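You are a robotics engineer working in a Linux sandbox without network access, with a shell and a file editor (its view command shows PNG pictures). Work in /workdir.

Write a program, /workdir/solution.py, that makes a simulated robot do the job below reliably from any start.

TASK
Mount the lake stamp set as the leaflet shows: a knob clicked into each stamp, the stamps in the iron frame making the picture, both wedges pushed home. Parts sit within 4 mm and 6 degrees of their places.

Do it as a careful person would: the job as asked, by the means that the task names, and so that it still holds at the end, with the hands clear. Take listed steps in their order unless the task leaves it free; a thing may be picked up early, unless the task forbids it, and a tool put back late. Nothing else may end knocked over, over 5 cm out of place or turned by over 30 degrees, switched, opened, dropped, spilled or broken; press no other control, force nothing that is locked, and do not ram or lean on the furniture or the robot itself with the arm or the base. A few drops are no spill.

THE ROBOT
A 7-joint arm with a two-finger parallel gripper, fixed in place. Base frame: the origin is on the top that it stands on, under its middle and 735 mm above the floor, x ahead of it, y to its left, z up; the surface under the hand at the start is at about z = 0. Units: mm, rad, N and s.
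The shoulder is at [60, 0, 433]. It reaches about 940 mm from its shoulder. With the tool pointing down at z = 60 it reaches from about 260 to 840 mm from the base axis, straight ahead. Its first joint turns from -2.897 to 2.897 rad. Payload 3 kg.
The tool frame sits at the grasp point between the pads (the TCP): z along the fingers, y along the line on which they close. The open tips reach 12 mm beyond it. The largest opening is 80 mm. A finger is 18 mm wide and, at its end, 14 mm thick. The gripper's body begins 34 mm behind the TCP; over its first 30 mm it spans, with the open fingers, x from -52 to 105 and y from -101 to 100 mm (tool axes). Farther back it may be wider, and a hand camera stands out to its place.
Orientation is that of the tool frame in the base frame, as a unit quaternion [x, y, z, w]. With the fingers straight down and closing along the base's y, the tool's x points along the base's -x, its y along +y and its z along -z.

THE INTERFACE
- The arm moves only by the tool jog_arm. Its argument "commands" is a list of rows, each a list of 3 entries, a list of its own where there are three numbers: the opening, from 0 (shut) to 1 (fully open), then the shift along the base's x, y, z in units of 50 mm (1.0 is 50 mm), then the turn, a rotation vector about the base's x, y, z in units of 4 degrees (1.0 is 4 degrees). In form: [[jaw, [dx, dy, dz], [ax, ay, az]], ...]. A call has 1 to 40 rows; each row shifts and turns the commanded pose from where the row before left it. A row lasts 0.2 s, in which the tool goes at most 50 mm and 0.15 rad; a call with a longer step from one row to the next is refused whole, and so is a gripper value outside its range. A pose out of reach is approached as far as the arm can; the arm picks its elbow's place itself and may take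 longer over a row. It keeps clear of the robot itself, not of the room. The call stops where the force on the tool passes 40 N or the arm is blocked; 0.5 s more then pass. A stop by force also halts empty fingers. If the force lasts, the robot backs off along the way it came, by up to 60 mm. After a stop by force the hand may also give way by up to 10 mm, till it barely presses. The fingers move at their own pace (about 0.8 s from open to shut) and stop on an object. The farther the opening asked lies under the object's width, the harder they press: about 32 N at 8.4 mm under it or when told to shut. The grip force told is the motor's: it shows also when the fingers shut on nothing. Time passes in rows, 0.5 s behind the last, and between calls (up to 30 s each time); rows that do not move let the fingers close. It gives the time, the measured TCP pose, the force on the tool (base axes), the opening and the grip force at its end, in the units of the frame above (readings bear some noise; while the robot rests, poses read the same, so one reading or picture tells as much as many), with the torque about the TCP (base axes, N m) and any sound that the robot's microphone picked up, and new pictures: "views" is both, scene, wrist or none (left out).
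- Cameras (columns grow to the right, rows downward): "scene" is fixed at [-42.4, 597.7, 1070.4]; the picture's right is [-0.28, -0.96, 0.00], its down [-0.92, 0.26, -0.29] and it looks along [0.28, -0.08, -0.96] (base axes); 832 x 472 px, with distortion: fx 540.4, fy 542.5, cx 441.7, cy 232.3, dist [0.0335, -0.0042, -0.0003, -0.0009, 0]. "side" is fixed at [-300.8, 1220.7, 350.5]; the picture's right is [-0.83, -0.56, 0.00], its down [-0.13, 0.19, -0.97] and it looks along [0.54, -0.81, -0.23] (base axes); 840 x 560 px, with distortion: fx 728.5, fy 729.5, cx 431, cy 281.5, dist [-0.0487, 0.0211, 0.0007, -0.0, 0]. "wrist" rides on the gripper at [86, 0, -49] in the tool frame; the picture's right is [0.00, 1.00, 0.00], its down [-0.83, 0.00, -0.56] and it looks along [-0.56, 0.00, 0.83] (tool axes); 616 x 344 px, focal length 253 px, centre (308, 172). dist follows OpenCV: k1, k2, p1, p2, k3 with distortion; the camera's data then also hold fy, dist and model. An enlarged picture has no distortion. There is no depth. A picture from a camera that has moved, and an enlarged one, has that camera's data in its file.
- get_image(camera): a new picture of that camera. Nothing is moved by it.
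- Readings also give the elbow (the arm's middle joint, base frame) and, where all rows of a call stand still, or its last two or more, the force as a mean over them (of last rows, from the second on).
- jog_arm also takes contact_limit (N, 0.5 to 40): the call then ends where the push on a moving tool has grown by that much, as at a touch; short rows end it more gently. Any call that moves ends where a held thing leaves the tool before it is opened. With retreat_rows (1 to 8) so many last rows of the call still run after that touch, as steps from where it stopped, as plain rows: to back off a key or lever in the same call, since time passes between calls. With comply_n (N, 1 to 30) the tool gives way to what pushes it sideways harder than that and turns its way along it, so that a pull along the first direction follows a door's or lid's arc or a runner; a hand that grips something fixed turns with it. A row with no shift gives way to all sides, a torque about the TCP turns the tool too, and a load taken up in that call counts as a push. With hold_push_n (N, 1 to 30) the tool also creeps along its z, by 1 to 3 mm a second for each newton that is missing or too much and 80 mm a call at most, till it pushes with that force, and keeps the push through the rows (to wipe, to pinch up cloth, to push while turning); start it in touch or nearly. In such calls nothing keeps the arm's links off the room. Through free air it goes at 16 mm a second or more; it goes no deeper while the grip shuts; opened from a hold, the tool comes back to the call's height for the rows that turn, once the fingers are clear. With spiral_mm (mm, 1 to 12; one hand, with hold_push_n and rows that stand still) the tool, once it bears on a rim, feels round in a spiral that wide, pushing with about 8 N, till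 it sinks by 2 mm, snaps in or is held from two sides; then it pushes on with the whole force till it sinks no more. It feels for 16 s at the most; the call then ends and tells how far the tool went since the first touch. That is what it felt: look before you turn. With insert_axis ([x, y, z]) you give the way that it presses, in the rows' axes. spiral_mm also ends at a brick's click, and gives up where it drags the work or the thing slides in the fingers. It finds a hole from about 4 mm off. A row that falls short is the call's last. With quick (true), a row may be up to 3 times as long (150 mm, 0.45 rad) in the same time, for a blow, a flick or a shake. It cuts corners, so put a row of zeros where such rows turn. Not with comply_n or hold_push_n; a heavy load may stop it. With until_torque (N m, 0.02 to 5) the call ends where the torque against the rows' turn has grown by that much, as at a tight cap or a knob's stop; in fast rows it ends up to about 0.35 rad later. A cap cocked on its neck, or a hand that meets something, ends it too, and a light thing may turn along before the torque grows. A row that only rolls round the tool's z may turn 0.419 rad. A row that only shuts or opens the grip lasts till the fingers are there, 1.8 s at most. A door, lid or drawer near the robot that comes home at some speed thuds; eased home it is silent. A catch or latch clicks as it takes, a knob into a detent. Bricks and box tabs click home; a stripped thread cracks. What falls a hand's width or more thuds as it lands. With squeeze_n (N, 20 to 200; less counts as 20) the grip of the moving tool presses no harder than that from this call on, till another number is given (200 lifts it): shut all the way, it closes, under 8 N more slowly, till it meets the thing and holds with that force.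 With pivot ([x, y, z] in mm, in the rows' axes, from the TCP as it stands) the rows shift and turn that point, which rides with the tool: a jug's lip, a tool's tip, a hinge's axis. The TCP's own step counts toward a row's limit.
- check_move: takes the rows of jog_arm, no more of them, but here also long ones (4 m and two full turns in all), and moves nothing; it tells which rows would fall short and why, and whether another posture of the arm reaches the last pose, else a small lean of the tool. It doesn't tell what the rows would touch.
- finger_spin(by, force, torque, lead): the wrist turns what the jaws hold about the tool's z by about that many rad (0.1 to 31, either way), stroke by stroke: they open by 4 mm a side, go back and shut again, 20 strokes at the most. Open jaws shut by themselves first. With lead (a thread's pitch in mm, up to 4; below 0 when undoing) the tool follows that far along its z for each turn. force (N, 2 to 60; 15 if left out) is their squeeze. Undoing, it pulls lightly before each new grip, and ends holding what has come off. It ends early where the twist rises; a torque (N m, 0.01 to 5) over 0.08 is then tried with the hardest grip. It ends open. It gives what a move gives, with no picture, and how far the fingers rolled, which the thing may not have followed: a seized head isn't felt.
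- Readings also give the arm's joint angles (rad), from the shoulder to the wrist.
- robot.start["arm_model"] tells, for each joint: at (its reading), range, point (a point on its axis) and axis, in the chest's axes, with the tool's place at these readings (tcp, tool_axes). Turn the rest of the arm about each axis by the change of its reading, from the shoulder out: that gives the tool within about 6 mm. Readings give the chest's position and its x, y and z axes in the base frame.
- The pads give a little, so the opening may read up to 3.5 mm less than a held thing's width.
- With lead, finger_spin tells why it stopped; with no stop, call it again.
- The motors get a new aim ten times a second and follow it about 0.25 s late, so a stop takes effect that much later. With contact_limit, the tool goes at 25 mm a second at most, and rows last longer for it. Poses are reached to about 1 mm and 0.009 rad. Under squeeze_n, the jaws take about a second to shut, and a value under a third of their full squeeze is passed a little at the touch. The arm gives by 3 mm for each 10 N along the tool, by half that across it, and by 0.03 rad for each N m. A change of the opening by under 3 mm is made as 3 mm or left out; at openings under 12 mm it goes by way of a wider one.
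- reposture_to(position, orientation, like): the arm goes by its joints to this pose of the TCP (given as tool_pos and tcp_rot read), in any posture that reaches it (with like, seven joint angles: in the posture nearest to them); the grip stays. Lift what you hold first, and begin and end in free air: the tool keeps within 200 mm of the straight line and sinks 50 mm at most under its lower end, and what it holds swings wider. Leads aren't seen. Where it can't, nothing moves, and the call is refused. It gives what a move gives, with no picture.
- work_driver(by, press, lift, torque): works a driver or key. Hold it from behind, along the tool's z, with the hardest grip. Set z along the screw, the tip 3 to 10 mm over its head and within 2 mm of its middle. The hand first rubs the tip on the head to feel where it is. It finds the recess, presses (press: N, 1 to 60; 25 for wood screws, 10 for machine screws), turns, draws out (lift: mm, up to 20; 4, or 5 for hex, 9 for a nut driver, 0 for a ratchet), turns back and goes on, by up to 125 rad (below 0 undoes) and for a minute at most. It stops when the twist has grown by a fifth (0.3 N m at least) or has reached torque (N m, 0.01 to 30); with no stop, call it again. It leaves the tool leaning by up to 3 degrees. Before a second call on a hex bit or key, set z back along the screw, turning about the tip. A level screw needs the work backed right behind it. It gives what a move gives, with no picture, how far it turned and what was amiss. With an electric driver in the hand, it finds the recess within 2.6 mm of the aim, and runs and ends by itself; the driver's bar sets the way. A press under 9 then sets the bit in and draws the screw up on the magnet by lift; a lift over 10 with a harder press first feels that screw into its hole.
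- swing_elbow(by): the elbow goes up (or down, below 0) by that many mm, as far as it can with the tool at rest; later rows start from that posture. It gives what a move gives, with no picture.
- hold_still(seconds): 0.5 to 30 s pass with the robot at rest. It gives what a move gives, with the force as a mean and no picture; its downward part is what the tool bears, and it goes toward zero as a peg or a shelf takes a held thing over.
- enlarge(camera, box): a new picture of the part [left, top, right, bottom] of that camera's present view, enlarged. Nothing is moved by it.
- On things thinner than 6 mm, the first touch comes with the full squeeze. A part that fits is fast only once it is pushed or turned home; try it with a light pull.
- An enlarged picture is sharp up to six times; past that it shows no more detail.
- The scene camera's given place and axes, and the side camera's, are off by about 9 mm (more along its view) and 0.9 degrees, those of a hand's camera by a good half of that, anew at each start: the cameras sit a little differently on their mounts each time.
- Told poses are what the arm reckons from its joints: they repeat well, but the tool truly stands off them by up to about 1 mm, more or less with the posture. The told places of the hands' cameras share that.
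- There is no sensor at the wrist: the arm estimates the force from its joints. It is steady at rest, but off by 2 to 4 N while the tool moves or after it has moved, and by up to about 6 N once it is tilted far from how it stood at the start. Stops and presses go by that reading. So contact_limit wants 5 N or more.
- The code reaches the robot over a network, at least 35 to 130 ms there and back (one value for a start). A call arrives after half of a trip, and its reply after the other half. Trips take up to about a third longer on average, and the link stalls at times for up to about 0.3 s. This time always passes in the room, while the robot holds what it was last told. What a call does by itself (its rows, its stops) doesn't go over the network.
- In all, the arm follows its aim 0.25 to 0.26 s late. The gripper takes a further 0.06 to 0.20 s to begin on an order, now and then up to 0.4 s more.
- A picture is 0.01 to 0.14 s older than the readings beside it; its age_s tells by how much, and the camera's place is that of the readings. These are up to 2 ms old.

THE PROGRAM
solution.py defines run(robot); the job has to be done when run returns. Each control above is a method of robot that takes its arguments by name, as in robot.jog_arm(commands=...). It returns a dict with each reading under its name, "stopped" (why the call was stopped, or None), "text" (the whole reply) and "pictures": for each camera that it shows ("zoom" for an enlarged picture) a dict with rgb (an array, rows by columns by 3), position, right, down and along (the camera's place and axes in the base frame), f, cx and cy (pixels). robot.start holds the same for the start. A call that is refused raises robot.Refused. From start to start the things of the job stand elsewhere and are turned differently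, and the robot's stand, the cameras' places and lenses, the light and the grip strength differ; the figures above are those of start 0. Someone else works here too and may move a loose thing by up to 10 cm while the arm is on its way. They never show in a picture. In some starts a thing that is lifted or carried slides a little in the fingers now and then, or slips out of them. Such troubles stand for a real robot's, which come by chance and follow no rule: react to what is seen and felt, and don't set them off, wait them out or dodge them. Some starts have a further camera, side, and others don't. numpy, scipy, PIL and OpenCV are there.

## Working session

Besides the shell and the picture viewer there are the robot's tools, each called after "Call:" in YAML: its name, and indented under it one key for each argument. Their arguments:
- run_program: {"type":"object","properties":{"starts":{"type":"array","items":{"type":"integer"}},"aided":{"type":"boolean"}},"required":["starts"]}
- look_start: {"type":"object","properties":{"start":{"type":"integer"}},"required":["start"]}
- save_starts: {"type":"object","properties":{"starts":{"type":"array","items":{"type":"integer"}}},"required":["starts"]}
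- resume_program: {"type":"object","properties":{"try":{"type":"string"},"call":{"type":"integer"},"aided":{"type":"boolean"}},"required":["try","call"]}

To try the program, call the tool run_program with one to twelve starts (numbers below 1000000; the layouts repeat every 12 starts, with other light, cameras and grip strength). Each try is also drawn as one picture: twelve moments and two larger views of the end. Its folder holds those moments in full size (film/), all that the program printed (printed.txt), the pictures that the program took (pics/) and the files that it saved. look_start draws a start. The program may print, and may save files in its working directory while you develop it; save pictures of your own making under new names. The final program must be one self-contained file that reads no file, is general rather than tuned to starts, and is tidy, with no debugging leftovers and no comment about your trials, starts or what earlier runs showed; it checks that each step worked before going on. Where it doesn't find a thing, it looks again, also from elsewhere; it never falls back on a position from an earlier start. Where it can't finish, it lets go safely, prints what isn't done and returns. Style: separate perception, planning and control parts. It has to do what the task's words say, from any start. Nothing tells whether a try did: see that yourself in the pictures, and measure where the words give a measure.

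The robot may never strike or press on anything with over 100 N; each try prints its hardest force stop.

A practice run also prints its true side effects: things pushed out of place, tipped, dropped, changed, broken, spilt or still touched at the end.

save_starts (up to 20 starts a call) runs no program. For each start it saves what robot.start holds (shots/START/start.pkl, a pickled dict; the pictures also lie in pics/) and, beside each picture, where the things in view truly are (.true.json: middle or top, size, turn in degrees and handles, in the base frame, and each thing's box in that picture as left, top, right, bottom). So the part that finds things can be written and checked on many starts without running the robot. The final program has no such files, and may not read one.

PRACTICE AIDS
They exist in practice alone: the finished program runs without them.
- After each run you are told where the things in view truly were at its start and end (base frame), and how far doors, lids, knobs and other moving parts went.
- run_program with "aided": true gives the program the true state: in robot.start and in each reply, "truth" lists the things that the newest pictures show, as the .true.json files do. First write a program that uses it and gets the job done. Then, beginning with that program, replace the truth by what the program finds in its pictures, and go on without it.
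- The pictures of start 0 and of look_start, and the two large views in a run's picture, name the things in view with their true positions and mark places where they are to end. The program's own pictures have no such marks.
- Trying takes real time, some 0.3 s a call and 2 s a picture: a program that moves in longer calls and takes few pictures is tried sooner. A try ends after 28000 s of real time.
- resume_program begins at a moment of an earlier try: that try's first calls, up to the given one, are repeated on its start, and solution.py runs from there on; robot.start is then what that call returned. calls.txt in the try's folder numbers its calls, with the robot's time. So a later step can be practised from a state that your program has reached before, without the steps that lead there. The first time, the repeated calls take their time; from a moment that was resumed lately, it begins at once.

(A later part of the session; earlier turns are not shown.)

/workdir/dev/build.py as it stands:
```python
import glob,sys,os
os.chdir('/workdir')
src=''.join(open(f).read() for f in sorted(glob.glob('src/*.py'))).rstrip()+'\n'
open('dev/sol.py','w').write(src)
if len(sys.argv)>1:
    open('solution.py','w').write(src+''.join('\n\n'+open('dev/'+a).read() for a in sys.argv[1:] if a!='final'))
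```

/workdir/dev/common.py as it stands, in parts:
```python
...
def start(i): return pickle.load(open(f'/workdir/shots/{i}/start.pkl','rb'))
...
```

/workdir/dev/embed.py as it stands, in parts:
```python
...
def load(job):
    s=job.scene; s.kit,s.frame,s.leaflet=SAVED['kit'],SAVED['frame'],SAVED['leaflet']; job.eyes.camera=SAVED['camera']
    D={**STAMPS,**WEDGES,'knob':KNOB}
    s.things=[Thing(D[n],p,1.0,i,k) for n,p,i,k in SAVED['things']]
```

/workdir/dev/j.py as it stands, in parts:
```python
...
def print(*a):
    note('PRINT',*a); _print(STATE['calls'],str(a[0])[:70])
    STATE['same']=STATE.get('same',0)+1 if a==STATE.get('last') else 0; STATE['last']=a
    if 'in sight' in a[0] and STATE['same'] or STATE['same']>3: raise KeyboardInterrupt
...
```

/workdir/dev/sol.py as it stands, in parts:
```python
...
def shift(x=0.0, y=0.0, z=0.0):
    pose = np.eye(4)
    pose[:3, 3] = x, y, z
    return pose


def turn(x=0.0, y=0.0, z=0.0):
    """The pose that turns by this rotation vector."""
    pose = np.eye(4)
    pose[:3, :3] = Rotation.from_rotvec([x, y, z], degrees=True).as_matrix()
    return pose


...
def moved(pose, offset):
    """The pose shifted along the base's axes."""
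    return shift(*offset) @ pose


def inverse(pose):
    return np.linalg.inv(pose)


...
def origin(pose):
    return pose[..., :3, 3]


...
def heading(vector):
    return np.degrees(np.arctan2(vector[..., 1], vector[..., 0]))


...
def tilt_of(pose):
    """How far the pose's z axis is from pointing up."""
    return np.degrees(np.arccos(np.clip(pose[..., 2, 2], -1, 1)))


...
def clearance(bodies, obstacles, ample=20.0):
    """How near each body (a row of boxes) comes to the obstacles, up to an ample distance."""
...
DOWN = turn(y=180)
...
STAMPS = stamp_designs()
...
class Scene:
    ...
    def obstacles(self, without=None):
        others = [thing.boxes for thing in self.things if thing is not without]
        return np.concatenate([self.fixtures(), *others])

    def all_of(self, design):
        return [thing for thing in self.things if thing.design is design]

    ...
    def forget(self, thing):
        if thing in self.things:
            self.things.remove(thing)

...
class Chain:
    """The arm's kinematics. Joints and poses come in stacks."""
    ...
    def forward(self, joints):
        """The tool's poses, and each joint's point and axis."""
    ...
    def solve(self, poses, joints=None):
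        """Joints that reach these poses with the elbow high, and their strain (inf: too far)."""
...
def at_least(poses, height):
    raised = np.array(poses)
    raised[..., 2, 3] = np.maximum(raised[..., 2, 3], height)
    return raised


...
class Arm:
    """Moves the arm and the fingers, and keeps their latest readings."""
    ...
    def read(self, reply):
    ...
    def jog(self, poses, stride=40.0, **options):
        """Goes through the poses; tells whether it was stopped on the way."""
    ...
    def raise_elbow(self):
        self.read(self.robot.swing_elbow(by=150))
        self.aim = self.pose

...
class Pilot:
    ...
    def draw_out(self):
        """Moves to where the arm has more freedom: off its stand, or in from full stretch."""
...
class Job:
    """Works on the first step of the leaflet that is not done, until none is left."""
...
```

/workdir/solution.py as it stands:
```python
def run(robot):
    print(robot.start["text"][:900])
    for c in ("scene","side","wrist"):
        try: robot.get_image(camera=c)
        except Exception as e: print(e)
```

View /workdir/dev/a.png

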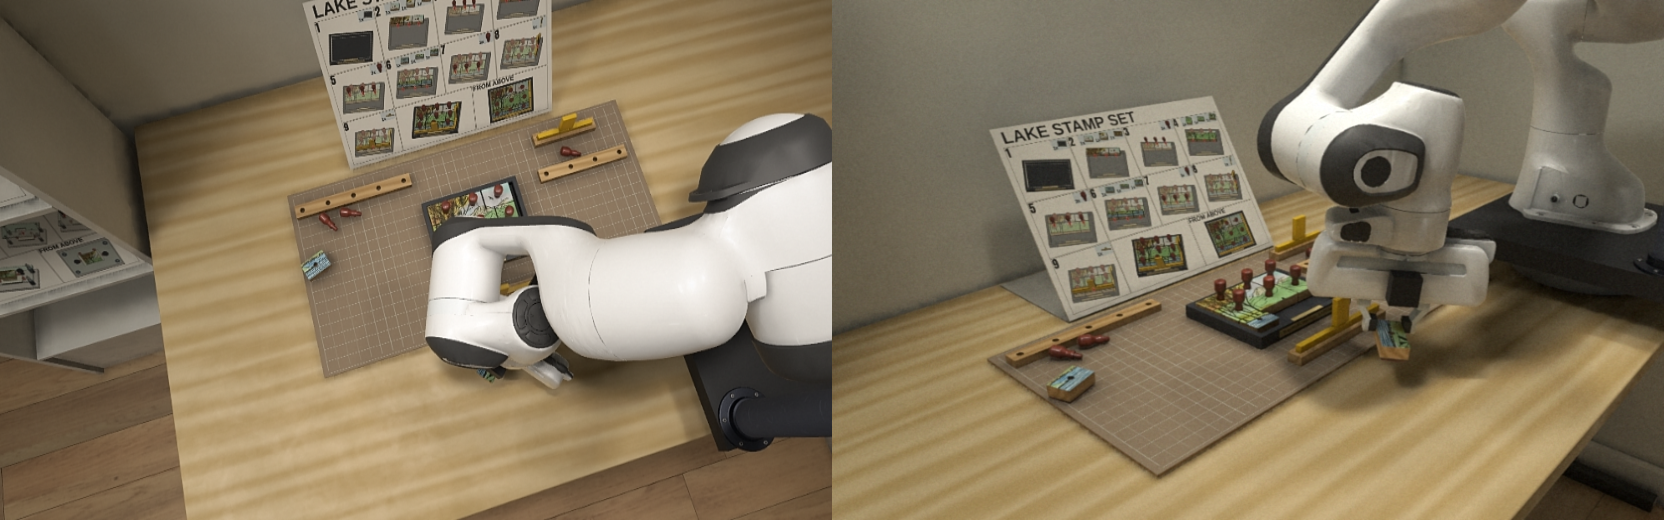

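```bash
cd /workdir; for f in runs/0[2-4]*/notes.txt; do a=$(grep -c "draw_out" $f); b=$(grep -c "raise_elbow" $f); c=$(grep -c "change_posture" $f); d=$(grep -c "SETBACK in change_posture" $f); [ $a -gt 0 ] && echo $f $a $b $c $d; done; cat src/44_grasps.py
```

```text
runs/022_start2/notes.txt 1 1 1 0
runs/022_start3/notes.txt 1 0 0 0
runs/023_start3/notes.txt 1 0 0 0
runs/024_start3/notes.txt 1 0 0 0
runs/025_start2/notes.txt 2 2 2 0
runs/026_start27/notes.txt 1 0 0 0
runs/026_start29/notes.txt 1 0 0 0
runs/026_start31/notes.txt 6 4 3 0
runs/027_start36/notes.txt 1 0 0 0
runs/027_start39/notes.txt 1 1 1 0
runs/027_start43/notes.txt 1 0 0 0
runs/027_start45/notes.txt 73 73 73 0
runs/027_start46/notes.txt 4 2 2 0
runs/031_start48/notes.txt 2 1 0 0
runs/031_start51/notes.txt 1 0 0 0
runs/031_start55/notes.txt 1 0 0 0
runs/033_start62/notes.txt 1 0 0 0
runs/033_start63/notes.txt 1 1 0 0
runs/034_start75/notes.txt 1 1 0 0
runs/034_start79/notes.txt 1 0 0 0
runs/038_start86/notes.txt 3 2 2 0
runs/038_start87/notes.txt 1 1 0 0


# ======================================================================================
# Planning: grasps and places
# ======================================================================================

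APPROACH = np.array([0, 5, 12, 22, 36, 55])  # the hand comes in and leaves on a line this long
PICK_GAPS, RELEASE_GAP = (3.5, 5, 7, 10, 14), 5.0  # how much wider than a part the fingers open
PUSH_GAP = 6.0  # the room that shut fingers like to have round them
FINE_GRASP = 2.0  # a grasp that costs less is good enough to mount a part with
POOR_GRASP = 7.5  # rather than taken with a dearer grasp, a knob is pushed aside


@dataclass
class Grasp:
    """The tool's pose in a part's axes, the part's width there, and how poor a choice it is."""
    hold: np.ndarray
    width: float
    cost: float


@dataclass
class Reach:
    """A pose at which the hand takes or leaves a part, and the direction that it comes from."""
    grasp: Grasp
    tool: np.ndarray
    back: np.ndarray
    opening: float
    cost: float

    @property
    def part(self):
        return self.tool @ inverse(self.grasp.hold)

    def short_by(self, distance=APPROACH[-1]):
        return moved(self.tool, self.back * distance)

    def for_part_at(self, pose):
        return replace(self, tool=pose @ self.grasp.hold)


@functools.cache
def pinch(lowest, yaw, pitch):
    """A tool pose over the origin, with the lowest corner of its pads at this height."""
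    rise = FINGER_TIP * np.cos(np.radians(pitch)) + 9 * abs(np.sin(np.radians(pitch)))
    return turn(z=yaw) @ shift(z=lowest + rise) @ DOWN @ turn(y=pitch)


def box_grasps(thing, solid, axes, depths):
    """Grasps of one of a part's boxes, however it lies: across each of these axes that is about level."""
    grasps, into = [], inverse(thing.pose @ solid)[:3, :3]
    for across in [2 * (thing.pose @ solid)[:3, axis] for axis in axes]:
        closing = unit(across)
        if abs(closing[2]) > 0.6:
            continue
        up = unit((0, 0, 1) - closing * closing[2])
        top = shift(*origin(thing.pose @ solid) + up / np.abs(into @ up).max())
        top[:3, :3] = np.column_stack([np.cross(closing, up), closing, up])
        end = max(1 / np.abs(into @ top[:3, 0]).max() - 5, 0)
        asides = np.unique(np.linspace(-end, end, 5 + 2 * int(end / 14)))
        for yaw, aside, depth, pitch in itertools.product((0, 180), asides, depths, (*range(-36, 49, 12), 56)):
            cost = 4 + abs(aside) / 14 + abs(pitch) / 40 + (depths[0] - depth) / 4
            hold = inverse(thing.pose) @ top @ shift(aside) @ pinch(-depth, yaw, pitch)
            grasps.append(Grasp(hold, length(across), cost))
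    return grasps


def stamp_grasps(stamp):
    """Shallow upright grasps suit the frame, off the middle if knobs are in the way; deep leaning
    ones reach more places."""
    if stamp.knobbed:
        return [replace(grasp, hold=SEATED @ grasp.hold) for grasp in knob_grasps(stamp.knob)]
    grasps = box_grasps(stamp, stamp.design.boxes[0], (0, 1, 2), (18, 14, 10, 6, 4))
    for yaw in (0, 90, 180, 270) if tilt_of(stamp.pose) < 15 else ():
        side, width = stamp.design.size if yaw % 180 == 0 else stamp.design.size[::-1]
        for aside, cost in ((0, 0), (7, 1), (15, 1.6), (23, 1.9)):
            if aside < side / 2 - 8:
                grasps += [Grasp(pinch(-8, yaw, 0) @ shift(x), width, cost) for x in {aside, -aside}]
    return grasps


def knob_grasps(knob):
    """Grasps of the head; leaning along a lying knob, the hand can stand it up afterwards. By the
    neck, askew or end to end, it can still be drawn out of a tight place."""
    if tilt_of(knob.pose) < 20:
        return [Grasp(pinch(KNOB_LENGTH - 16, yaw, 0), KNOB_WIDTH, 0) for yaw in range(0, 360, 15)]
    grasps, into, points = [], inverse(knob.pose), np.concatenate(knob.hulls)
    for yaw in range(0, 360, 10):
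        askew = abs(wrapped(2 * yaw)) / 2
        stations = {KNOB_HEAD: 0, 29: 1.3, 37: 1.3, 20.5: 2.2, 11: 2.5} if askew <= 50 else {20.5: 0}
        pitches = (-30, -15, 0, 15, 30, 40, 45, 50) if askew <= 10 else (-40, -25, -12, 0, 12, 25, 40)
        for station, aside in itertools.product(stations, (0,) if askew <= 50 else (0, -3, 3)):
            axes = shift(*place(knob.pose, (0, 0, station))) @ turn(z=heading(knob.pose[:3, 2]) + yaw)
            along, across, _ = place(inverse(axes), points).T
            across = across[np.abs(along - aside) < 12]
            lowest = -7.8 + (KNOB_HEAD - station) * np.sin(np.radians(KNOB_SLOPE))
            cost = np.interp(askew, (0, 10, 20, 40, 60, 80, 90), (0, 0.8, 2.5, 4, 8, 4.5, 3.5))
            for pitch, rise in itertools.product(pitches, (0, 1.3, 2.8)):
                centre = shift(aside + pitch / 22, (across.min() + across.max()) / 2)
                hold = into @ axes @ centre @ pinch(lowest + rise, 0, pitch)
                lean = 1.2 * (0.85 + hold[2, 2]) if askew <= 10 else abs(pitch) / 25
                shallow = rise / 2 * (1 if station > 25 else 2)
                grasps.append(Grasp(hold, np.ptp(across), cost + stations[station] + lean + shallow + abs(aside) / 3))
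    return grasps


def wedge_grasps(wedge):
    """A standing wedge is best held by its faces, which sets it straight. Leaning along a lying
    one, the hand can stand it up afterwards; by the blade, it can still be drawn out of a tight place."""
    blade, handle = wedge.design.boxes
    grasps = [Grasp(shift(z=WEDGE_HEIGHT) @ pinch(-depth, yaw, pitch), width, cost + abs(pitch) / 15)
              for width, depth, yaws, cost in ((WEDGE_THICKNESS, 12, (0, 180), 0), (WEDGE_HANDLE, 20, (90, 270), 1.9))
              for yaw in yaws for pitch in (0, -12, 12) if tilt_of(wedge.pose) < 15]
    for grasp in box_grasps(wedge, handle, (0,), (7, 5.5)) if tilt_of(wedge.pose) > 60 else []:
        if -0.78 < grasp.hold[2, 2] < -0.55:
            grasps.append(replace(grasp, cost=grasp.cost - 1.5 + 4 * grasp.hold[2, 2]))
    grasps += box_grasps(wedge, handle, (0, 1), (12, 7, 5.5)) + box_grasps(wedge, blade, (1, 2), (12, 7, 5.5))
    hands = np.array([grasp.hold @ np.concatenate([HAND, finger_boxes(grasp.width + 7)]) for grasp in grasps])
    return [grasp for grasp, room in zip(grasps, clearance(hands, wedge.design.boxes)) if room > 1]


def squared(knob, tool):
    """The pose of a knob once the pads, shutting on its sides, have turned it along themselves."""
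    axis, closing = knob.pose[:3, 2], tool[:3, 1]
    twist = unit(np.cross(closing, axis)) * np.degrees(np.arcsin(closing @ axis))
    return shift(*origin(tool)) @ turn(*twist) @ shift(*-origin(tool)) @ knob.pose


GRASPS = {"stamp": stamp_grasps, "knob": knob_grasps, "wedge": wedge_grasps}


def pushes(thing, way, ground):
    """Poses of the shut fingers just behind a part, to push it in this direction. The highest
    of them pass over a rack or the frame's wall."""
    axes = shift(*thing.middle[:2], ground) @ turn(z=way)
    points = place(inverse(axes), np.concatenate(thing.hulls))
    points = np.concatenate([points, points * (1, 0.4, 1)] if thing.design is not KNOB else [points])
    found = []
    for yaw, pitch, lowest in itertools.product(range(0, 360, 30), (-30, -15, 0, 15, 30, 45, 56), (2, 8, 13.2, 16.5)):
        tool = pinch(lowest, yaw, pitch)
        tips = corners(tool @ finger_boxes(0)[::len(FINGER)]).reshape(-1, 3)
        tips = tips[tips[:, 2] < points[:, 2].max() + 1]
        for aside in (0, -6, 6, -12, 12) if len(tips) else ():
            beside = np.maximum(tips[:, 1].min() + aside - points[:, 1], points[:, 1] - tips[:, 1].max() - aside)
            if (points[beside < -3, 2] > lowest + 2).any():
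                start = axes @ shift(points[beside < 4, 0].min() - tips[:, 0].max() - 3, aside) @ tool
                cost = abs(wrapped(4 * yaw)) / 120 + abs(pitch) / 30 + abs(aside) / 8 + lowest / 6
                found.append(Grasp(inverse(thing.pose) @ start, -PUSH_GAP, cost))
    if not (found and thing.knobbed):
        return found
    hands = np.array([thing.pose @ push.hold @ np.concatenate([HAND, finger_boxes(0)]) for push in found])
    return [push for push, room in zip(found, clearance(hands, thing.knob.boxes)) if room > 4]


def unrest(design, pose):
    """How poor an attitude is for a part that is let go in it. A stamp on its side is half righted."""
    tilt = tilt_of(pose)
    if design is KNOB:
        return abs(tilt - 90 + KNOB_SLOPE) / 15
    if design.kind == "wedge":
        return np.degrees(np.arccos(min(1, abs(pose[2, 1])))) / 15
    return tilt / 12 if tilt < 42 else 8 + abs(tilt - 90) / 8 if abs(tilt - 90) < 16 else 16


def rests(thing, grasp):
    """The poses over the origin in which a hand with this grasp can leave a part on level
    ground, with their costs, best first."""
    pitch = np.degrees(np.arcsin((thing.pose @ grasp.hold)[2, 0]))
    tools = np.array([DOWN @ turn(y=pitch), *[pinch(0, 0, pitch) for pitch in range(-36, 61, 6)]])
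    points = place(tools @ inverse(grasp.hold), np.concatenate(thing.design.hulls))
    tools[:, :3, 3] -= np.column_stack([points[..., :2].mean(1), points[..., 2].min(1) - 0.5])
    lowest = [corners(tools[:, None] @ body)[..., 2].min((1, 2))
              for body in (HAND, finger_boxes(grasp.width + RELEASE_GAP))]
    drops = np.maximum(np.maximum(3 - lowest[0], 1.2 - lowest[1]), 0)
    tools[:, 2, 3] += drops
    poses = tools @ inverse(grasp.hold)
    found = [(pose, drop / 1.5 + unrest(thing.design, pose)) for pose, drop in zip(poses, drops)]
    return sorted(found, key=lambda rest: rest[1])


def next_grasp(thing):
    """The grasp that takes a lying part on best: to mount it, or to right it if it has toppled."""
    grasps = sorted(GRASPS[thing.design.kind](thing), key=lambda grasp: grasp.cost)
    if grasps[0].cost < FINE_GRASP:
        return grasps[0]
    return min(grasps, key=lambda grasp: grasp.cost + rests(thing, grasp)[0][1])


class Planner:
    """Chooses how to take a part and where to leave it. Goals are pairs of a pose and a cost."""

    def __init__(self, chain, scene):
        self.chain, self.scene = chain, scene
        self.failures = []  # poses of the tool that have not worked, and are shunned

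    def reaches(self, thing, options, spares):
        """Those of the options (a grasp, the part's pose, a cost) that the hand can come to, best
        first: from above, or else along the fingers. The spares are gaps to open them by."""
        if not options:
            return []
        solids = np.concatenate([self.scene.obstacles(thing), self.scene.kit @ GROUND])
        tools = np.array([pose @ grasp.hold for grasp, pose, _ in options])
        fingers = np.array([finger_boxes(grasp.width + spares[0]) for grasp, _, _ in options])
        hands = tools[:, None] @ np.concatenate([fingers, np.tile(HAND, (len(tools), 1, 1, 1))], 1)
        free = np.flatnonzero(clearance(hands, solids, 1.1) > 1)
        if not len(free):
            return []
        options, tools = [options[i] for i in free], tools[free]
        closing = tools[:, :3, 1]
        up = unit((0, 0, 1) - closing * closing[:, 2:])
        return self.approaches(thing, options, tools, up, spares) or \
            self.approaches(thing, options, tools, -tools[:, :3, 2], spares)

    def approaches(self, thing, options, tools, backs, spares):
        """The options with a free way in these directions, each with the opening of most room."""
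        obstacles = self.scene.obstacles(thing)
        ways = np.tile(tools[:, None], (1, len(APPROACH), 1, 1))
        ways[..., :3, 3] += backs[:, None] * APPROACH[:, None]

        def room_for(bodies, obstacles=obstacles):
            swept = ways[:, :, None] @ np.array(bodies)[:, None]
            return clearance(swept.reshape(len(ways), -1, 4, 4), obstacles, 8.0)

        joints, strain = self.chain.solve(tools)
        strain = np.maximum(strain, self.chain.solve(ways[:, -1], joints)[1])
        openings = np.minimum(np.add.outer(spares, [grasp.width for grasp, _, _ in options]), FULL_OPENING)
        rooms = np.array([np.minimum(room_for([finger_boxes(opening) for opening in row]), spare / 2)
                          for row, spare in zip(openings, spares)])
        room = np.minimum(rooms.max(0), room_for([HAND]) / 2)
        lifts = room_for([inverse(grasp.hold) @ thing.design.boxes for grasp, _, _ in options], ROBOT_STAND)
        able = np.isfinite(strain) & (room > 0.7) & (lifts > 2)
        able &= clearance(self.chain.wrist_boxes(joints), obstacles) > 5
        for failure in self.failures:
            strain = strain + 6 * np.exp(-separation(tools, failure) / 25)
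        found = [Reach(options[i][0], tools[i], backs[i], openings[rooms[:, i].argmax(), i],
                       options[i][2] + 0.7 * strain[i] + 3 / room[i]) for i in np.flatnonzero(able)]
        return sorted(found, key=lambda reach: reach.cost)

    def picks(self, thing, dearest=np.inf):
        options = [(grasp, thing.pose, grasp.cost) for grasp in GRASPS[thing.design.kind](thing)]
        return self.reaches(thing, [option for option in options if option[2] < dearest], PICK_GAPS)

    def puts(self, thing, grasp, goals):
        return self.reaches(thing, [(grasp, pose, cost) for pose, cost in goals], (RELEASE_GAP,))

    def effort(self, thing):
        """How hard a part is to get at."""
        picks = self.picks(thing, FINE_GRASP) or self.picks(thing)
        return picks[0].cost if picks else np.inf

    def direct_pick(self, thing, goals, tries=24):
        """The best pick from which the part can go straight to one of the goals, if any."""
        best, least = None, np.inf
        for pick in self.picks(thing, FINE_GRASP)[:tries]:
            puts = self.puts(thing, pick.grasp, goals) if pick.cost + 1.2 < least else []
            if puts and pick.cost + puts[0].cost < least:
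                best, least = pick, pick.cost + puts[0].cost
        return best

    def free_corner(self, design):
        """How far to the right and to the front of its place a stamp is clear of its neighbours."""
        half, home = np.array(design.size) / 2, origin(design.home)[:2]
        right, front = 0.0, 0.0
        for other in self.scene.things:
            if other.design.kind == "stamp" and other.design is not design and self.scene.is_mounted(other):
                low, high = self.scene.outline(other)
                across, behind = origin(other.design.home)[:2] - home
                if behind == 0 and across < 0:
                    right = max(right, high[0] + 0.8 - (home[0] - half[0]))
                elif behind > 0 and low[0] < home[0] + half[0] + 3 and high[0] > home[0] - half[0]:
                    front = max(front, home[1] + half[1] - (low[1] - 0.8))
        return np.array([right, -front, 0])

    def stamp_goals(self, design):
        """A stamp over its place; where the fingers find no room it is let go a little higher."""
        pose = self.scene.frame @ shift(*self.free_corner(design)) @ design.home
        return [(moved(pose, (0, 0, drop)), 0.25 * drop) for drop in np.arange(1, 14.1, 0.5)]

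    def knob_goals(self, stamp):
        return [(stamp.knob.pose @ turn(z=yaw), 0.0) for yaw in range(0, 360, 15)]

    def knob_press(self, stamp, knob, near):
        """Where the shut fingers touch the top of a knob that is home in a stamp, if they can."""
        presses = self.puts(knob, Grasp(pinch(KNOB_LENGTH, 0, 0), 0, 0), self.knob_goals(stamp))
        return min(presses, key=lambda press: press.cost + separation(press.tool, near) / 10, default=None)

    def wedge_goals(self, design):
        return [(self.scene.frame @ design.home @ turn(z=yaw), 0.0) for yaw in (0, 180)]

    def rack_goals(self, thing):
        """A knob in a rack's hole, or a wedge in its stand, where it can be taken from above."""
        kit = self.scene.kit
        if thing.design is not KNOB:
            return [(kit @ WEDGE_RESTS[thing.design.name] @ shift(z=rise) @ turn(z=yaw), rise / 2)
                    for rise in (0, 3, 6) for yaw in (0, 180)]
        holes = kit @ np.array([shift(*hole) for hole in RACK_HOLES])
        rooms = clearance((holes @ slab(0, 0, 40, 40, 50, 9))[:, None], self.scene.obstacles(thing))
        stands = holes[rooms > 1] @ SEATED
        costs = [self.effort(Thing(KNOB, stand)) + length(origin(stand) - thing.middle) / 400 for stand in stands]
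        return [(stand @ shift(z=rise) @ turn(z=yaw), cost - min(costs) + rise) for stand, cost in zip(stands, costs)
                if cost < np.inf for rise in (0, 2) for yaw in range(0, 360, 20)]

    def spare_goals(self, thing, grasp):
        """A part lying where it has room all round, in easy reach: on the mat or before it."""
        kit = self.scene.kit
        spots = place(kit, [(x, y, 0) for x in range(-290, 291, 29) for y in (-250, -220, *range(-120, 81, 25))])
        spots[:, 2] = [ground_height(kit, spot) for spot in spots]
        side = length(np.ptp(np.concatenate(thing.design.hulls), axis=0))
        areas = np.array([[shift(*spot) @ slab(0, 0, side, side, 30, 1)] for spot in spots])
        room = clearance(areas, np.concatenate([self.scene.obstacles(), [self.scene.frame @ FRAME_ROOM]]), 50)
        costs = 50 / np.maximum(room, 1) + np.abs(length(spots[:, :2]) - 520) / 120 + \
            length(spots - thing.middle) / 400 + 1.5 * (np.abs(spots[:, 2] - kit[2, 3] - MAT_TOP) > 1)
        rest, _ = rests(thing, grasp)[0]
        poses = [(shift(*spots[i]) @ turn(z=yaw) @ rest, costs[i])
                 for i in np.argsort(costs)[:16] if room[i] > 5 for yaw in range(0, 360, 30)]
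        onward, lift = next_grasp(Thing(thing.design, rest)), shift(z=1)
        picks = self.reaches(thing, [(onward, lift @ pose, cost) for pose, cost in poses], PICK_GAPS[-2:])
        handy = [(inverse(lift) @ pick.part, pick.cost) for pick in picks]
        return handy + [(pose, cost + 10) for pose, cost in poses]

    def relay_pick(self, thing):
        """The best pick from which a part can be laid elsewhere, and righted if it has toppled."""
        picks = sorted(self.picks(thing), key=lambda pick: pick.cost + rests(thing, pick.grasp)[0][1])
        for pick in picks[:10]:
            if self.puts(thing, pick.grasp, self.spare_goals(thing, pick.grasp)):
                return pick
        return None

    def slides_out(self, thing):
        """The straight ways on which a part can be pushed, best first: the cost of the grasps at
        the end, the direction and the shifts along it. Loose knobs are pushed along."""
        grasps, found = [grasp for grasp in GRASPS[thing.design.kind](thing) if grasp.cost < 4.5], []
        firm = [other.boxes for other in self.scene.things if other is not thing and other.design is not KNOB]
        solids = (np.concatenate([self.scene.fixtures(), *firm]), self.scene.kit @ GROUND, STAND_PLAN[None])
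        for way, span in itertools.product(heading(self.scene.kit[:3, 0]) + np.arange(0, 360, 15), (20, 45, 80)):
            path = np.array([shift(*place(turn(z=way), (part, 0, 0))) for part in range(0, span + 1, 5)])
            rooms = [clearance(path[:, None] @ thing.boxes, solid, 0.0) for solid in solids]
            if all(room.min() > room[0] - 1.5 for room in rooms):
                picks = self.reaches(thing, [(grasp, path[-1] @ thing.pose, grasp.cost) for grasp in grasps], (7,))
                without = 14 - span / 25 + max(0, 300 - length(place(path[-1], thing.middle))) / 25
                found.append((min([without] + [pick.cost for pick in picks]) + span / 60, way, path))
        return sorted(found, key=lambda slide: slide[0])

    def slides_home(self, thing):
        """The same for a stamp that lies near its place: along each of the frame's axes, unless
        a part that does not belong there would be jammed."""
        if thing.design.kind != "stamp":
            return []
        offset, twist = self.scene.offset(thing)
        if length(offset) > 30 or abs(twist[2]) > 20 or length(twist[:2]) > 35:
            return []
        slew = np.radians(abs(twist[2])) * np.array(thing.design.size[::-1]) / 2
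        steps = np.diag((self.free_corner(thing.design) - offset)[:2] + slew * (-1, 1)) @ self.scene.frame[:3, :2].T
        strays = [other.boxes for other in self.scene.strays() if other.design.kind != "stamp"]
        jams, found = np.concatenate([NO_BOXES, *strays]), []
        for step in sorted(steps, key=length, reverse=True):
            path = np.array([shift(*part) for part in np.linspace(0, step + 3 * unit(step), 5)])
            if length(step) > 1.5 and clearance(path[1:, None] @ thing.boxes, jams).min() > 0:
                found.append((-length(step), heading(step), path))
        return found

    def stroke(self, thing, slides):
        """Where the shut fingers start and end to push a part on the best of these ways, if any."""
        best, least = None, np.inf
        for cost, way, path in slides:
            if cost > least - 1.5:
                break
            stages, options = [], pushes(thing, way, ground_height(self.scene.kit, thing.middle))
            for step in path[[0, *range(len(path) - 1, 1, -4)]]:
                reaches = self.reaches(thing, [(push, step @ thing.pose, push.cost) for push in options], (PUSH_GAP,))
                stages.append({id(reach.grasp): reach for reach in reaches})
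                options = [reach.grasp for reach in reaches]
            for push in options:
                worst = cost + max(stage[id(push)].cost for stage in stages)
                if worst < least:
                    best, least = (stages[0][id(push)], stages[1][id(push)]), worst
        return best
```

```bash
cd /workdir/dev; cat > f1.py <<'E'
np.set_printoptions(precision=2,suppress=True,linewidth=200)
def run(robot):
    chain,arm=Chain(robot.start),Arm(robot)
    def rep(pose,joints,tag):
        try:
            arm.read(robot.reposture_to(position=origin(pose).tolist(), like=joints.tolist(),orientation=Rotation.from_matrix(pose[:3, :3]).as_quat().tolist())); arm.aim=arm.pose
            print(tag,'ok',origin(arm.pose),arm.joints,arm.stopped); return True
        except robot.Refused as e: print(tag,'REFUSED',str(e)[:230]); return False
    for b,r,yaw,sign in ((77,330,-130,-1),(77,430,-130,-1),(77,380,60,1),(20,380,0,-1),(50,430,90,1)):
        for kind in ('far','near','same'):
            p=turn(z=b)@shift(r,0,320)@turn(z=yaw-b)@DOWN
            j=chain.solve(p[None])[0][0]
            f=j.copy(); f[4]=sign*2.6; f[5]=-j[5]; f[6]=j[6]-sign*2.6
            if f[6]<chain.low[6]: f[6]+=2*np.pi
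            if f[6]>chain.high[6]: f[6]-=2*np.pi
            f,s=chain.solve(p[None],f[None]); f=f[0]
            if not rep(p,j,'  usual'): continue
            if not rep(p,f,'  flip to %s'%f): continue
            g={'far':shift(218,487,320)@turn(z=-90)@DOWN,'near':turn(z=b)@shift(420,0,320)@DOWN,'same':p}[kind]
            gj=chain.solve(g[None])[0][0]
            sw=chain.forward(np.linspace(arm.joints,gj,30))[0]
            print('   lowest',sw[:,2,3].min().round(),'gj',gj)
            if not rep(g,gj,f'{b} {r} {yaw} {kind}'): rep(p,j,'  back')
E
python3 build.py f1.py
```

```text
(no output)
```

Call:
run_program:
  starts: [4]
  aided: true

```text
start 4: the program ran to its end; ended at 104 s after 39 calls; force stops 0; side effects: none; picture: runs/042_start4/film.png
truly, at the start (base frame, mm): treetop stamp middle [215.0, 755.0, 16.0], turned -90.0 degrees; cloud stamp middle [69.0, 761.0, 13.0], turned 123.0 degrees; bird stamp middle [152.0, 279.0, 16.0], turned -16.0 degrees; trunk stamp middle [389.0, 147.0, 16.0], turned -103.0 degrees; hillside stamp middle [155.0, 634.0, 16.0], turned -86.0 degrees; peak stamp middle [300.0, 691.0, 16.0], turned 12.0 degrees; ripple stamp middle [220.0, 210.0, 16.0], turned -180.0 degrees; shore stamp middle [71.0, 298.0, 14.0], turned -54.0 degrees; bay stamp middle [275.0, 791.0, 16.0], turned -71.0 degrees; short wedge middle [383.0, 265.0, 39.0], turned -90.0 degrees; long wedge middle [133.0, 480.0, 39.0], turned -90.0 degrees; stamp knob middle [236.0, 692.0, 13.0], turned -100.0 degrees; stamp knob middle [261.0, 597.0, 13.0], turned 18.0 degrees; stamp knob middle [346.0, 752.0, 13.0], turned -85.0 degrees; stamp knob middle [365.0, 532.0, 13.0], turned -68.0 degrees; stamp knob middle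 [351.0, 708.0, 13.0], turned -49.0 degrees
truly, at the end (base frame, mm): treetop stamp middle [215.0, 755.0, 16.0], turned -90.0 degrees; cloud stamp middle [69.0, 761.0, 13.0], turned 123.0 degrees; bird stamp middle [152.0, 279.0, 16.0], turned -16.0 degrees; trunk stamp middle [389.0, 147.0, 16.0], turned -103.0 degrees; hillside stamp middle [155.0, 634.0, 16.0], turned -86.0 degrees; peak stamp middle [300.0, 691.0, 16.0], turned 12.0 degrees; ripple stamp middle [220.0, 210.0, 16.0], turned -180.0 degrees; shore stamp middle [71.0, 298.0, 14.0], turned -54.0 degrees; bay stamp middle [275.0, 791.0, 16.0], turned -71.0 degrees; short wedge middle [383.0, 265.0, 39.0], turned -90.0 degrees; long wedge middle [133.0, 480.0, 39.0], turned -90.0 degrees; stamp knob middle [236.0, 692.0, 13.0], turned -100.0 degrees; stamp knob middle [261.0, 597.0, 13.0], turned 18.0 degrees; stamp knob middle [346.0, 752.0, 13.0], turned -85.0 degrees; stamp knob middle [365.0, 532.0, 13.0], turned -68.0 degrees; stamp knob middle [351.0, 708.0, 13.0], turned -49.0 degrees
one
  usual ok [ 96.7 418.7 320.2] [ 1.47 -0.21  0.02  2.62  0.    0.73 -2.53] None
  flip to [ 2.23  0.2  -0.85  2.3  -2.78 -0.5   0.23] ok [ 96.7 418.9 320. ] [ 2.85 -0.92 -1.34  2.54 -1.01  1.16 -1.81] None
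   lowest 320.0 gj [ 1.48 -0.21 -0.    2.62  0.    0.73 -2.53]
77 430 -130 same ok [ 96.8 419.6 319.7] [ 1.46 -0.21  0.03  2.62  0.    0.72 -2.53] None
  usual ok [ 85.2 370.3 320.6] [ 1.45 -0.36  0.06  2.77  0.03  0.74  0.43] None
  flip to [ 0.3   0.15  1.31  2.43  2.78 -0.5  -2.29] REFUSED it found no way there; nothing moved
  usual ok [ 85.3 370.3 320.5] [ 1.45 -0.36  0.06  2.77  0.03  0.74  0.43] None
  flip to [ 0.3   0.15  1.31  2.43  2.78 -0.5  -2.29] REFUSED it found no way there; nothing moved
  usual ok [ 85.3 370.3 320.5] [ 1.45 -0.36  0.06  2.77  0.03  0.74  0.43] None
  flip to [ 0.3   0.15  1.31  2.43  2.78 -0.5  -2.29] REFUSED it found no way there; nothing moved
  usual ok [356.8 129.4 320. ] [ 0.4  -0.54  0.01  2.91  0.02  0.76  0.4 ] None
  flip to [-0.94 -0.16  1.23  2.55 -2.78 -0.5  -3.14] ok [357.1 130.2 319.6] [-0.09 -0.61  0.57  2.89  0.44  0.82  0.09] None
   lowest 320.0 gj [ 1.26  0.05 -0.    2.32  0.    0.77 -3.46]
20 380 0 far ok [218.  487.  319.7] [ 0.96  0.05  0.29  2.32 -0.02  0.77 -3.44] None
  usual ok [357.6 130.3 319.8] [ 0.4  -0.53  0.02  2.91  0.02  0.76  0.4 ] None
  flip to [-0.94 -0.16  1.23  2.55 -2.78 -0.5  -3.14] ok [357.3 130.1 320. ] [-0.08 -0.61  0.57  2.89  0.43  0.83  0.09] None
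   lowest 320.0 gj [ 0.41 -0.38 -0.    2.79  0.    0.73  0.06]
20 380 0 near ok [395.2 143.2 319.6] [ 0.4  -0.38  0.01  2.79  0.    0.73  0.05] None
  usual ok [356.9 129.6 319.9] [ 0.4  -0.54  0.01  2.91  0.01  0.76  0.41] None
  flip to [-0.94 -0.16  1.23  2.55 -2.78 -0.5  -3.14] ok [357.1 130.1 319.7] [-0.08 -0.6   0.57  2.89  0.43  0.82  0.1 ] None
   lowest 320.0 gj [ 0.41 -0.53 -0.    2.91  0.    0.76  0.41]
20 380 0 same ok [357.2 129.9 319.8] [ 0.4  -0.53  0.02  2.91  0.01  0.76  0.41] None
  usual ok [276.  329.7 320. ] [ 0.97 -0.29  0.02  2.7   0.01  0.73 -0.59] None
  flip to [ 0.03  0.17  1.07  2.37  2.78 -0.5  -3.34] REFUSED it found no way there; nothing moved
  usual ok [276.4 329.4 320.2] [ 0.97 -0.29  0.02  2.7   0.01  0.73 -0.59] None
  flip to [ 0.03  0.17  1.07  2.37  2.78 -0.5  -3.34] REFUSED it found no way there; nothing moved
  usual ok [276.4 329.4 320.2] [ 0.97 -0.29  0.02  2.7   0.01  0.73 -0.59] None
  flip to [ 0.03  0.17  1.07  2.37  2.78 -0.5  -3.34] REFUSED it found no way there; nothing moved
```

```bash
cd /workdir/dev; cat mk.py t8.py; grep -n "===== shore stamp" -A22 ../runs/040_start100/notes.txt | cut -c1-200 | head -90; cat > ../solution.py <<'E'
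def run(robot):
    print(robot.start["text"][:900])
E
```

```text
import pickle,base64,sys
b=base64.b64encode(open(sys.argv[1],'rb').read()).decode()
open('/workdir/dev/embed.py','w').write('''import pickle
SAVED=pickle.loads(base64.b64decode("%s"))
def load(job):
    s=job.scene; s.kit,s.frame,s.leaflet=SAVED['kit'],SAVED['frame'],SAVED['leaflet']; job.eyes.camera=SAVED['camera']
    D={**STAMPS,**WEDGES,'knob':KNOB}
    s.things=[Thing(D[n],p,1.0,i,k) for n,p,i,k in SAVED['things']]
''' % b)
STEPS=int('@STEPS@')
class T(Job):
    def __init__(s,robot):
        robot.start['pictures']['wrist']=robot.get_image(camera='wrist')['pictures']['wrist']
        super().__init__(robot); load(s); s.reviewed_for=None; s.n=0
        s.arm.opening=s.arm.width
        for t in list(s.scene.things):
            if t.design.name=='@DROP@': s.scene.forget(t)
    def attempt(s,name,action):
        s.n+=1
        if s.n>STEPS: raise KeyboardInterrupt
        return Job.attempt(s,name,action)
make=T
435: 702 1335.2 ===== shore stamp
436- 702 1335.2 scene 24
437- 702 1335.2 grip shore cost 3.9 open 45.0 tilt 8
438- 706 1342.1   fit check shore m0.97 at [ 181.6 -184.    13.1] tilt 7.6 moved [-0.1 -0.1 -0. ] 0.1 err [-0.   0.7  0.1] tt 7 #144
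439- 706 1342.1 feel  
440- 708 1347.2    feel -> 0.8 f [-0.2 -2.5  1.1] w 44.9
441- 709 1348.7   hold w 30.2 of 31.0
442- 710 1350.3 set_stamp 
443- 713 1354.5   fit check_held shore m0.90 at [ -5.5 -36.7  86.4] tilt 0.2 moved [ 0.2 -0.  -0.1] 0.1 err [ 0.2 -0.2  0.3] tt 1 SLIDE [-0.   0.1 -0.5] #145
444- 713 1354.5 feel  
445- 715 1359.8    feel -> 1.0 f [ 0.5 -1.2 -0.8] w 30.2
446- 724 1370.7   fit best_fit shore m0.97 at [ -5.7 -36.8  20.8] tilt 0.8 moved [ 0.3 -0.2 -0.2] 0.9 err [0.1 0.  0.7] tt 0 #146
447- 724 1370.7   fit settled shore m0.97 at [ -5.7 -36.8  21. ] tilt 0.0 moved [-0.  0. -0.] 0.1 err [0.1 0.1 1. ] tt 0 #147
448- 724 1370.7   accept True shore m0.97 at [ -5.7 -36.8  21. ] tilt 0 err [0.1 0.1 1. ] tt 0
449- 724 1370.7 ===== bay stamp
450- 724 1370.7 scene 25
451- 724 1370.7 relay bay
452- 724 1370.7 grip bay cost 5.9 open 45.0 tilt 24
453- 728 1378.5   fit check bay m0.97 at [-310.6   20.9   16. ] tilt 0.0 moved [ 0.5 -0.3  0. ] 0.1 err [0.7 0.  1. ] tt 0 #148
454- 728 1378.5 feel  
455- 730 1383.8    feel -> 0.6 f [-0.9 -1.6  1.3] w 45.4
456- 731 1385.8   hold w 30.7 of 31.0
457- 732 1387.4 lay_down
```

Call:
resume_program:
  try: "039_start100"
  call: 671
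  aided: true

```text
start 100: the program ran to its end; ended at 1260 s after 0 calls; force stops 0; side effects: set shore is still touched; picture: runs/043_start100/film.png
truly, at the start (base frame, mm): treetop stamp middle [215.0, 755.0, 16.0], turned -90.0 degrees; cloud stamp middle [69.0, 761.0, 13.0], turned 123.0 degrees; bird stamp middle [152.0, 279.0, 16.0], turned -16.0 degrees; trunk stamp middle [389.0, 147.0, 16.0], turned -103.0 degrees; hillside stamp middle [155.0, 634.0, 16.0], turned -86.0 degrees; peak stamp middle [300.0, 691.0, 16.0], turned 12.0 degrees; ripple stamp middle [220.0, 210.0, 16.0], turned -180.0 degrees; shore stamp middle [71.0, 298.0, 14.0], turned -54.0 degrees; bay stamp middle [275.0, 791.0, 16.0], turned -71.0 degrees; short wedge middle [383.0, 265.0, 39.0], turned -90.0 degrees; long wedge middle [133.0, 480.0, 39.0], turned -90.0 degrees; stamp knob middle [236.0, 692.0, 13.0], turned -100.0 degrees; stamp knob middle [261.0, 597.0, 13.0], turned 18.0 degrees; stamp knob middle [346.0, 752.0, 13.0], turned -85.0 degrees; stamp knob middle [365.0, 532.0, 13.0], turned -68.0 degrees; stamp knob middle [351.0, 708.0, 13.0], turned -49.0 degrees
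truly, at the end (base frame, mm): treetop stamp middle [298.0, 533.0, 21.0], turned -90.0 degrees; cloud stamp middle [298.0, 481.0, 21.0], turned -89.0 degrees; bird stamp middle [299.0, 431.0, 21.0], turned -90.0 degrees; trunk stamp middle [257.0, 540.0, 21.0], turned -91.0 degrees; hillside stamp middle [258.0, 479.0, 21.0], turned -90.0 degrees; peak stamp middle [257.0, 423.0, 21.0], turned -90.0 degrees; ripple stamp middle [217.0, 542.0, 21.0], turned -90.0 degrees; shore stamp middle [65.0, 295.0, 69.0], turned -55.0 degrees; bay stamp middle [275.0, 791.0, 16.0], turned -71.0 degrees; short wedge middle [383.0, 265.0, 39.0], turned -90.0 degrees; long wedge middle [133.0, 480.0, 39.0], turned -90.0 degrees; stamp knob middle [299.0, 431.0, 42.0], turned -15.0 degrees; stamp knob middle [298.0, 533.0, 42.0], turned -16.0 degrees; stamp knob middle [346.0, 752.0, 14.0], turned -86.0 degrees; stamp knob middle [257.0, 540.0, 42.0], turned 167.0 degrees; stamp knob middle [351.0, 708.0, 14.0], turned -49.0 degrees
t: 1259.5
tool_pos: [49.6, 314.2, 80.6]
tcp_rot: [0.457, 0.887, 0.029, 0.058]
ft_force: [-0.3, -1.7, -1.3]
wrist_torque: [0.1, -0.04, 0.07]
gripper_width: 30.5
finger_force: 32.7
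joint angles: [2.22, 0.667, -0.728, 2.564, -1.747, -0.298, -1.97]
elbow: [-44.1, 227.1, 642.9]
joints allow a turn about the tool's z of: [0.0, -2.793]
chest position: [0.1, -0.1, 432.9]
chest axes: [[1.0, 0.0001, 0.0], [-0.0001, 1.0, 0.0], [0.0, 0.0, 1.0]]
```

```bash
cd /workdir/dev; python3 mk.py ../runs/040_start100/scene24.pkl; cat > f2.py <<'E'
np.set_printoptions(precision=2,suppress=True,linewidth=200)
def run(robot):
    robot.start['pictures']={'wrist':robot.get_image(camera='wrist')['pictures']['wrist']}
    job=Job(robot); load(job); arm,pilot,chain=job.arm,job.pilot,job.pilot.chain; arm.opening=0
    st=job.scene.all_of(STAMPS['shore'])[0]; job.scene.forget(st); st.pose=moved(st.pose,(-6,-3,55)); pilot.load=inverse(arm.pose)@st.boxes
    goal=moved(job.scene.frame@STAMPS['shore'].home,(0,0,56))@inverse(st.pose)@arm.pose
    def show(tag): print(tag,origin(arm.pose),'tilt %.0f'%(180-tilt_of(arm.pose)),arm.joints,arm.stopped)
    def rep(pose,tag):
        joints,strain=chain.solve(pose[None]); joints=joints[0]
        sw=chain.forward(np.linspace(arm.joints,joints,30))[0]
        print('   lowest',sw[:,2,3].min().round(),'clear',clearance(sw[:,None]@pilot.body,job.scene.obstacles()).min(),strain,joints)
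        try:
            arm.read(robot.reposture_to(position=origin(pose).tolist(), like=joints.tolist(),orientation=Rotation.from_matrix(pose[:3, :3]).as_quat().tolist())); arm.aim=arm.pose
            show(tag+' ok'); return True
        except robot.Refused as e: print(tag,'REFUSED',str(e)[:230]); return False
    show('start')
    if MODE==0:
        pilot.draw_out(); show('drawn'); arm.raise_elbow(); show('elbow')
    arm.jog([at_least(arm.pose,320)]); show('high')
    b=heading(origin(arm.pose))
    rep(at_least(goal,320),'goal') or rep(turn(z=b)@shift(420,0,320)@DOWN,'near') or rep(at_least(arm.pose,320),'same') or rep(arm.pose,'same low')
MODE=0
E
python3 build.py embed.py f2.py
```

```text
(no output)
```

Call:
resume_program:
  try: "039_start100"
  call: 671
  aided: true

```text
start 100: the program ran to its end; ended at 1265 s after 10 calls; force stops 0; side effects: set shore is still touched; picture: runs/044_start100/film.png
truly, at the start (base frame, mm): treetop stamp middle [215.0, 755.0, 16.0], turned -90.0 degrees; cloud stamp middle [69.0, 761.0, 13.0], turned 123.0 degrees; bird stamp middle [152.0, 279.0, 16.0], turned -16.0 degrees; trunk stamp middle [389.0, 147.0, 16.0], turned -103.0 degrees; hillside stamp middle [155.0, 634.0, 16.0], turned -86.0 degrees; peak stamp middle [300.0, 691.0, 16.0], turned 12.0 degrees; ripple stamp middle [220.0, 210.0, 16.0], turned -180.0 degrees; shore stamp middle [71.0, 298.0, 14.0], turned -54.0 degrees; bay stamp middle [275.0, 791.0, 16.0], turned -71.0 degrees; short wedge middle [383.0, 265.0, 39.0], turned -90.0 degrees; long wedge middle [133.0, 480.0, 39.0], turned -90.0 degrees; stamp knob middle [236.0, 692.0, 13.0], turned -100.0 degrees; stamp knob middle [261.0, 597.0, 13.0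], turned 18.0 degrees; stamp knob middle [346.0, 752.0, 13.0], turned -85.0 degrees; stamp knob middle [365.0, 532.0, 13.0], turned -68.0 degrees; stamp knob middle [351.0, 708.0, 13.0], turned -49.0 degrees
truly, at the end (base frame, mm): treetop stamp middle [298.0, 533.0, 21.0], turned -90.0 degrees; cloud stamp middle [298.0, 481.0, 21.0], turned -89.0 degrees; bird stamp middle [299.0, 431.0, 21.0], turned -90.0 degrees; trunk stamp middle [257.0, 540.0, 21.0], turned -91.0 degrees; hillside stamp middle [258.0, 479.0, 21.0], turned -90.0 degrees; peak stamp middle [257.0, 423.0, 21.0], turned -90.0 degrees; ripple stamp middle [217.0, 542.0, 21.0], turned -90.0 degrees; shore stamp middle [85.0, 423.0, 140.0], turned -55.0 degrees; bay stamp middle [275.0, 791.0, 16.0], turned -71.0 degrees; short wedge middle [383.0, 265.0, 39.0], turned -90.0 degrees; long wedge middle [133.0, 480.0, 39.0], turned -90.0 degrees; stamp knob middle [299.0, 431.0, 42.0], turned -15.0 degrees; stamp knob middle [298.0, 533.0, 42.0], turned -16.0 degrees; stamp knob middle [346.0, 752.0, 14.0], turned -86.0 degrees; stamp knob middle [257.0, 540.0, 42.0], turned 167.0 degrees; stamp knob middle [351.0, 708.0, 14.0], turned -49.0 degrees
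start [ 49.6 314.2  80.6] tilt 7 [ 2.22  0.67 -0.73  2.56 -1.75 -0.3  -1.97] None
drawn [ 70.2 442.8 121.1] tilt 7 [ 2.08  0.81 -0.62  1.95 -2.56 -0.58 -1.08] None
elbow [ 70.2 442.6 121.1] tilt 7 [ 1.99  0.77 -0.5   1.93 -2.73 -0.55 -0.93] None
high [ 70.3 441.5 151.9] tilt 8 [ 1.98  0.69 -0.47  1.96 -2.85 -0.57 -0.83] None
   lowest 151.0 clear 20.0 [0.4] [ 1.27  0.11  0.    2.24  0.01  0.8  -3.44]
goal REFUSED it found no way there; nothing moved
   lowest 152.0 clear 20.0 [0.01] [ 1.56 -0.22 -0.    2.64  0.    0.73  0.14]
near REFUSED it found no way there; nothing moved
   lowest 152.0 clear 20.0 [1.07] [ 1.81 -0.15 -0.23  2.55 -0.25  0.74 -3.57]
same REFUSED it found no way there; nothing moved
   lowest 143.0 clear 20.0 [0.6] [ 1.72  0.32 -0.17  2.56 -0.31  0.27 -3.48]
same low REFUSED it found no way there; nothing moved
```

```bash
cd /workdir/dev; sed -i 's/^MODE=0/MODE=1/' f2.py; python3 build.py embed.py f2.py
```

```text
(no output)
```

Call:
resume_program:
  try: "039_start100"
  call: 671
  aided: true

```text
start 100: the program ran to its end; ended at 1263 s after 6 calls; force stops 0; side effects: set shore is still touched; picture: runs/045_start100/film.png
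truly, at the start (base frame, mm): treetop stamp middle [215.0, 755.0, 16.0], turned -90.0 degrees; cloud stamp middle [69.0, 761.0, 13.0], turned 123.0 degrees; bird stamp middle [152.0, 279.0, 16.0], turned -16.0 degrees; trunk stamp middle [389.0, 147.0, 16.0], turned -103.0 degrees; hillside stamp middle [155.0, 634.0, 16.0], turned -86.0 degrees; peak stamp middle [300.0, 691.0, 16.0], turned 12.0 degrees; ripple stamp middle [220.0, 210.0, 16.0], turned -180.0 degrees; shore stamp middle [71.0, 298.0, 14.0], turned -54.0 degrees; bay stamp middle [275.0, 791.0, 16.0], turned -71.0 degrees; short wedge middle [383.0, 265.0, 39.0], turned -90.0 degrees; long wedge middle [133.0, 480.0, 39.0], turned -90.0 degrees; stamp knob middle [236.0, 692.0, 13.0], turned -100.0 degrees; stamp knob middle [261.0, 597.0, 13.0], turned 18.0 degrees; stamp knob middle [346.0, 752.0, 13.0], turned -85.0 degrees; stamp knob middle [365.0, 532.0, 13.0], turned -68.0 degrees; stamp knob middle [351.0, 708.0, 13.0], turned -49.0 degrees
truly, at the end (base frame, mm): treetop stamp middle [298.0, 533.0, 21.0], turned -90.0 degrees; cloud stamp middle [298.0, 481.0, 21.0], turned -89.0 degrees; bird stamp middle [299.0, 431.0, 21.0], turned -90.0 degrees; trunk stamp middle [257.0, 540.0, 21.0], turned -91.0 degrees; hillside stamp middle [258.0, 479.0, 21.0], turned -90.0 degrees; peak stamp middle [257.0, 423.0, 21.0], turned -90.0 degrees; ripple stamp middle [217.0, 542.0, 21.0], turned -90.0 degrees; shore stamp middle [65.0, 296.0, 240.0], turned -55.0 degrees; bay stamp middle [275.0, 791.0, 16.0], turned -71.0 degrees; short wedge middle [383.0, 265.0, 39.0], turned -90.0 degrees; long wedge middle [133.0, 480.0, 39.0], turned -90.0 degrees; stamp knob middle [299.0, 431.0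, 42.0], turned -15.0 degrees; stamp knob middle [298.0, 533.0, 42.0], turned -16.0 degrees; stamp knob middle [346.0, 752.0, 14.0], turned -86.0 degrees; stamp knob middle [257.0, 540.0, 42.0], turned 167.0 degrees; stamp knob middle [351.0, 708.0, 14.0], turned -49.0 degrees
start [ 49.6 314.2  80.6] tilt 7 [ 2.22  0.67 -0.73  2.56 -1.75 -0.3  -1.97] None
high [ 49.9 314.5 252.3] tilt 7 [ 2.79  0.28 -1.2   2.45 -2.88 -0.57 -0.81] None
   lowest 241.0 clear 20.0 [0.4] [ 1.27  0.11  0.    2.24  0.01  0.8  -3.44]
goal REFUSED it found no way there; nothing moved
   lowest 239.0 clear 20.0 [0.01] [ 1.56 -0.22 -0.    2.64  0.    0.73  0.14]
near REFUSED it found no way there; nothing moved
   lowest 239.0 clear 8.278438412185352 [1.96] [ 1.62 -0.58  0.03  2.95 -0.16  0.76 -3.57]
same REFUSED it found no way there; nothing moved
   lowest 238.0 clear 19.297068985661866 [1.69] [ 2.22 -0.42 -0.73  2.96 -0.74  0.61 -3.15]
same low REFUSED it found no way there; nothing moved
```

```bash
cd /workdir/dev; python3 - <<'E'
s=open('f2.py').read()
a=s.index("    if MODE==0"); 
s=s[:a]+'''    b=heading(origin(arm.pose))
    for z in (80,110,140,170,200):
        arm.jog([at_least(arm.pose,z)]); show('at %d'%z)
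        if z>=MODE and (rep(turn(z=b)@shift(420,0,320)@DOWN,'near') or rep(at_least(goal,320),'goal')): break
MODE=140
'''
open('f2.py','w').write(s)
E
python3 build.py embed.py f2.py
```

```text
(no output)
```

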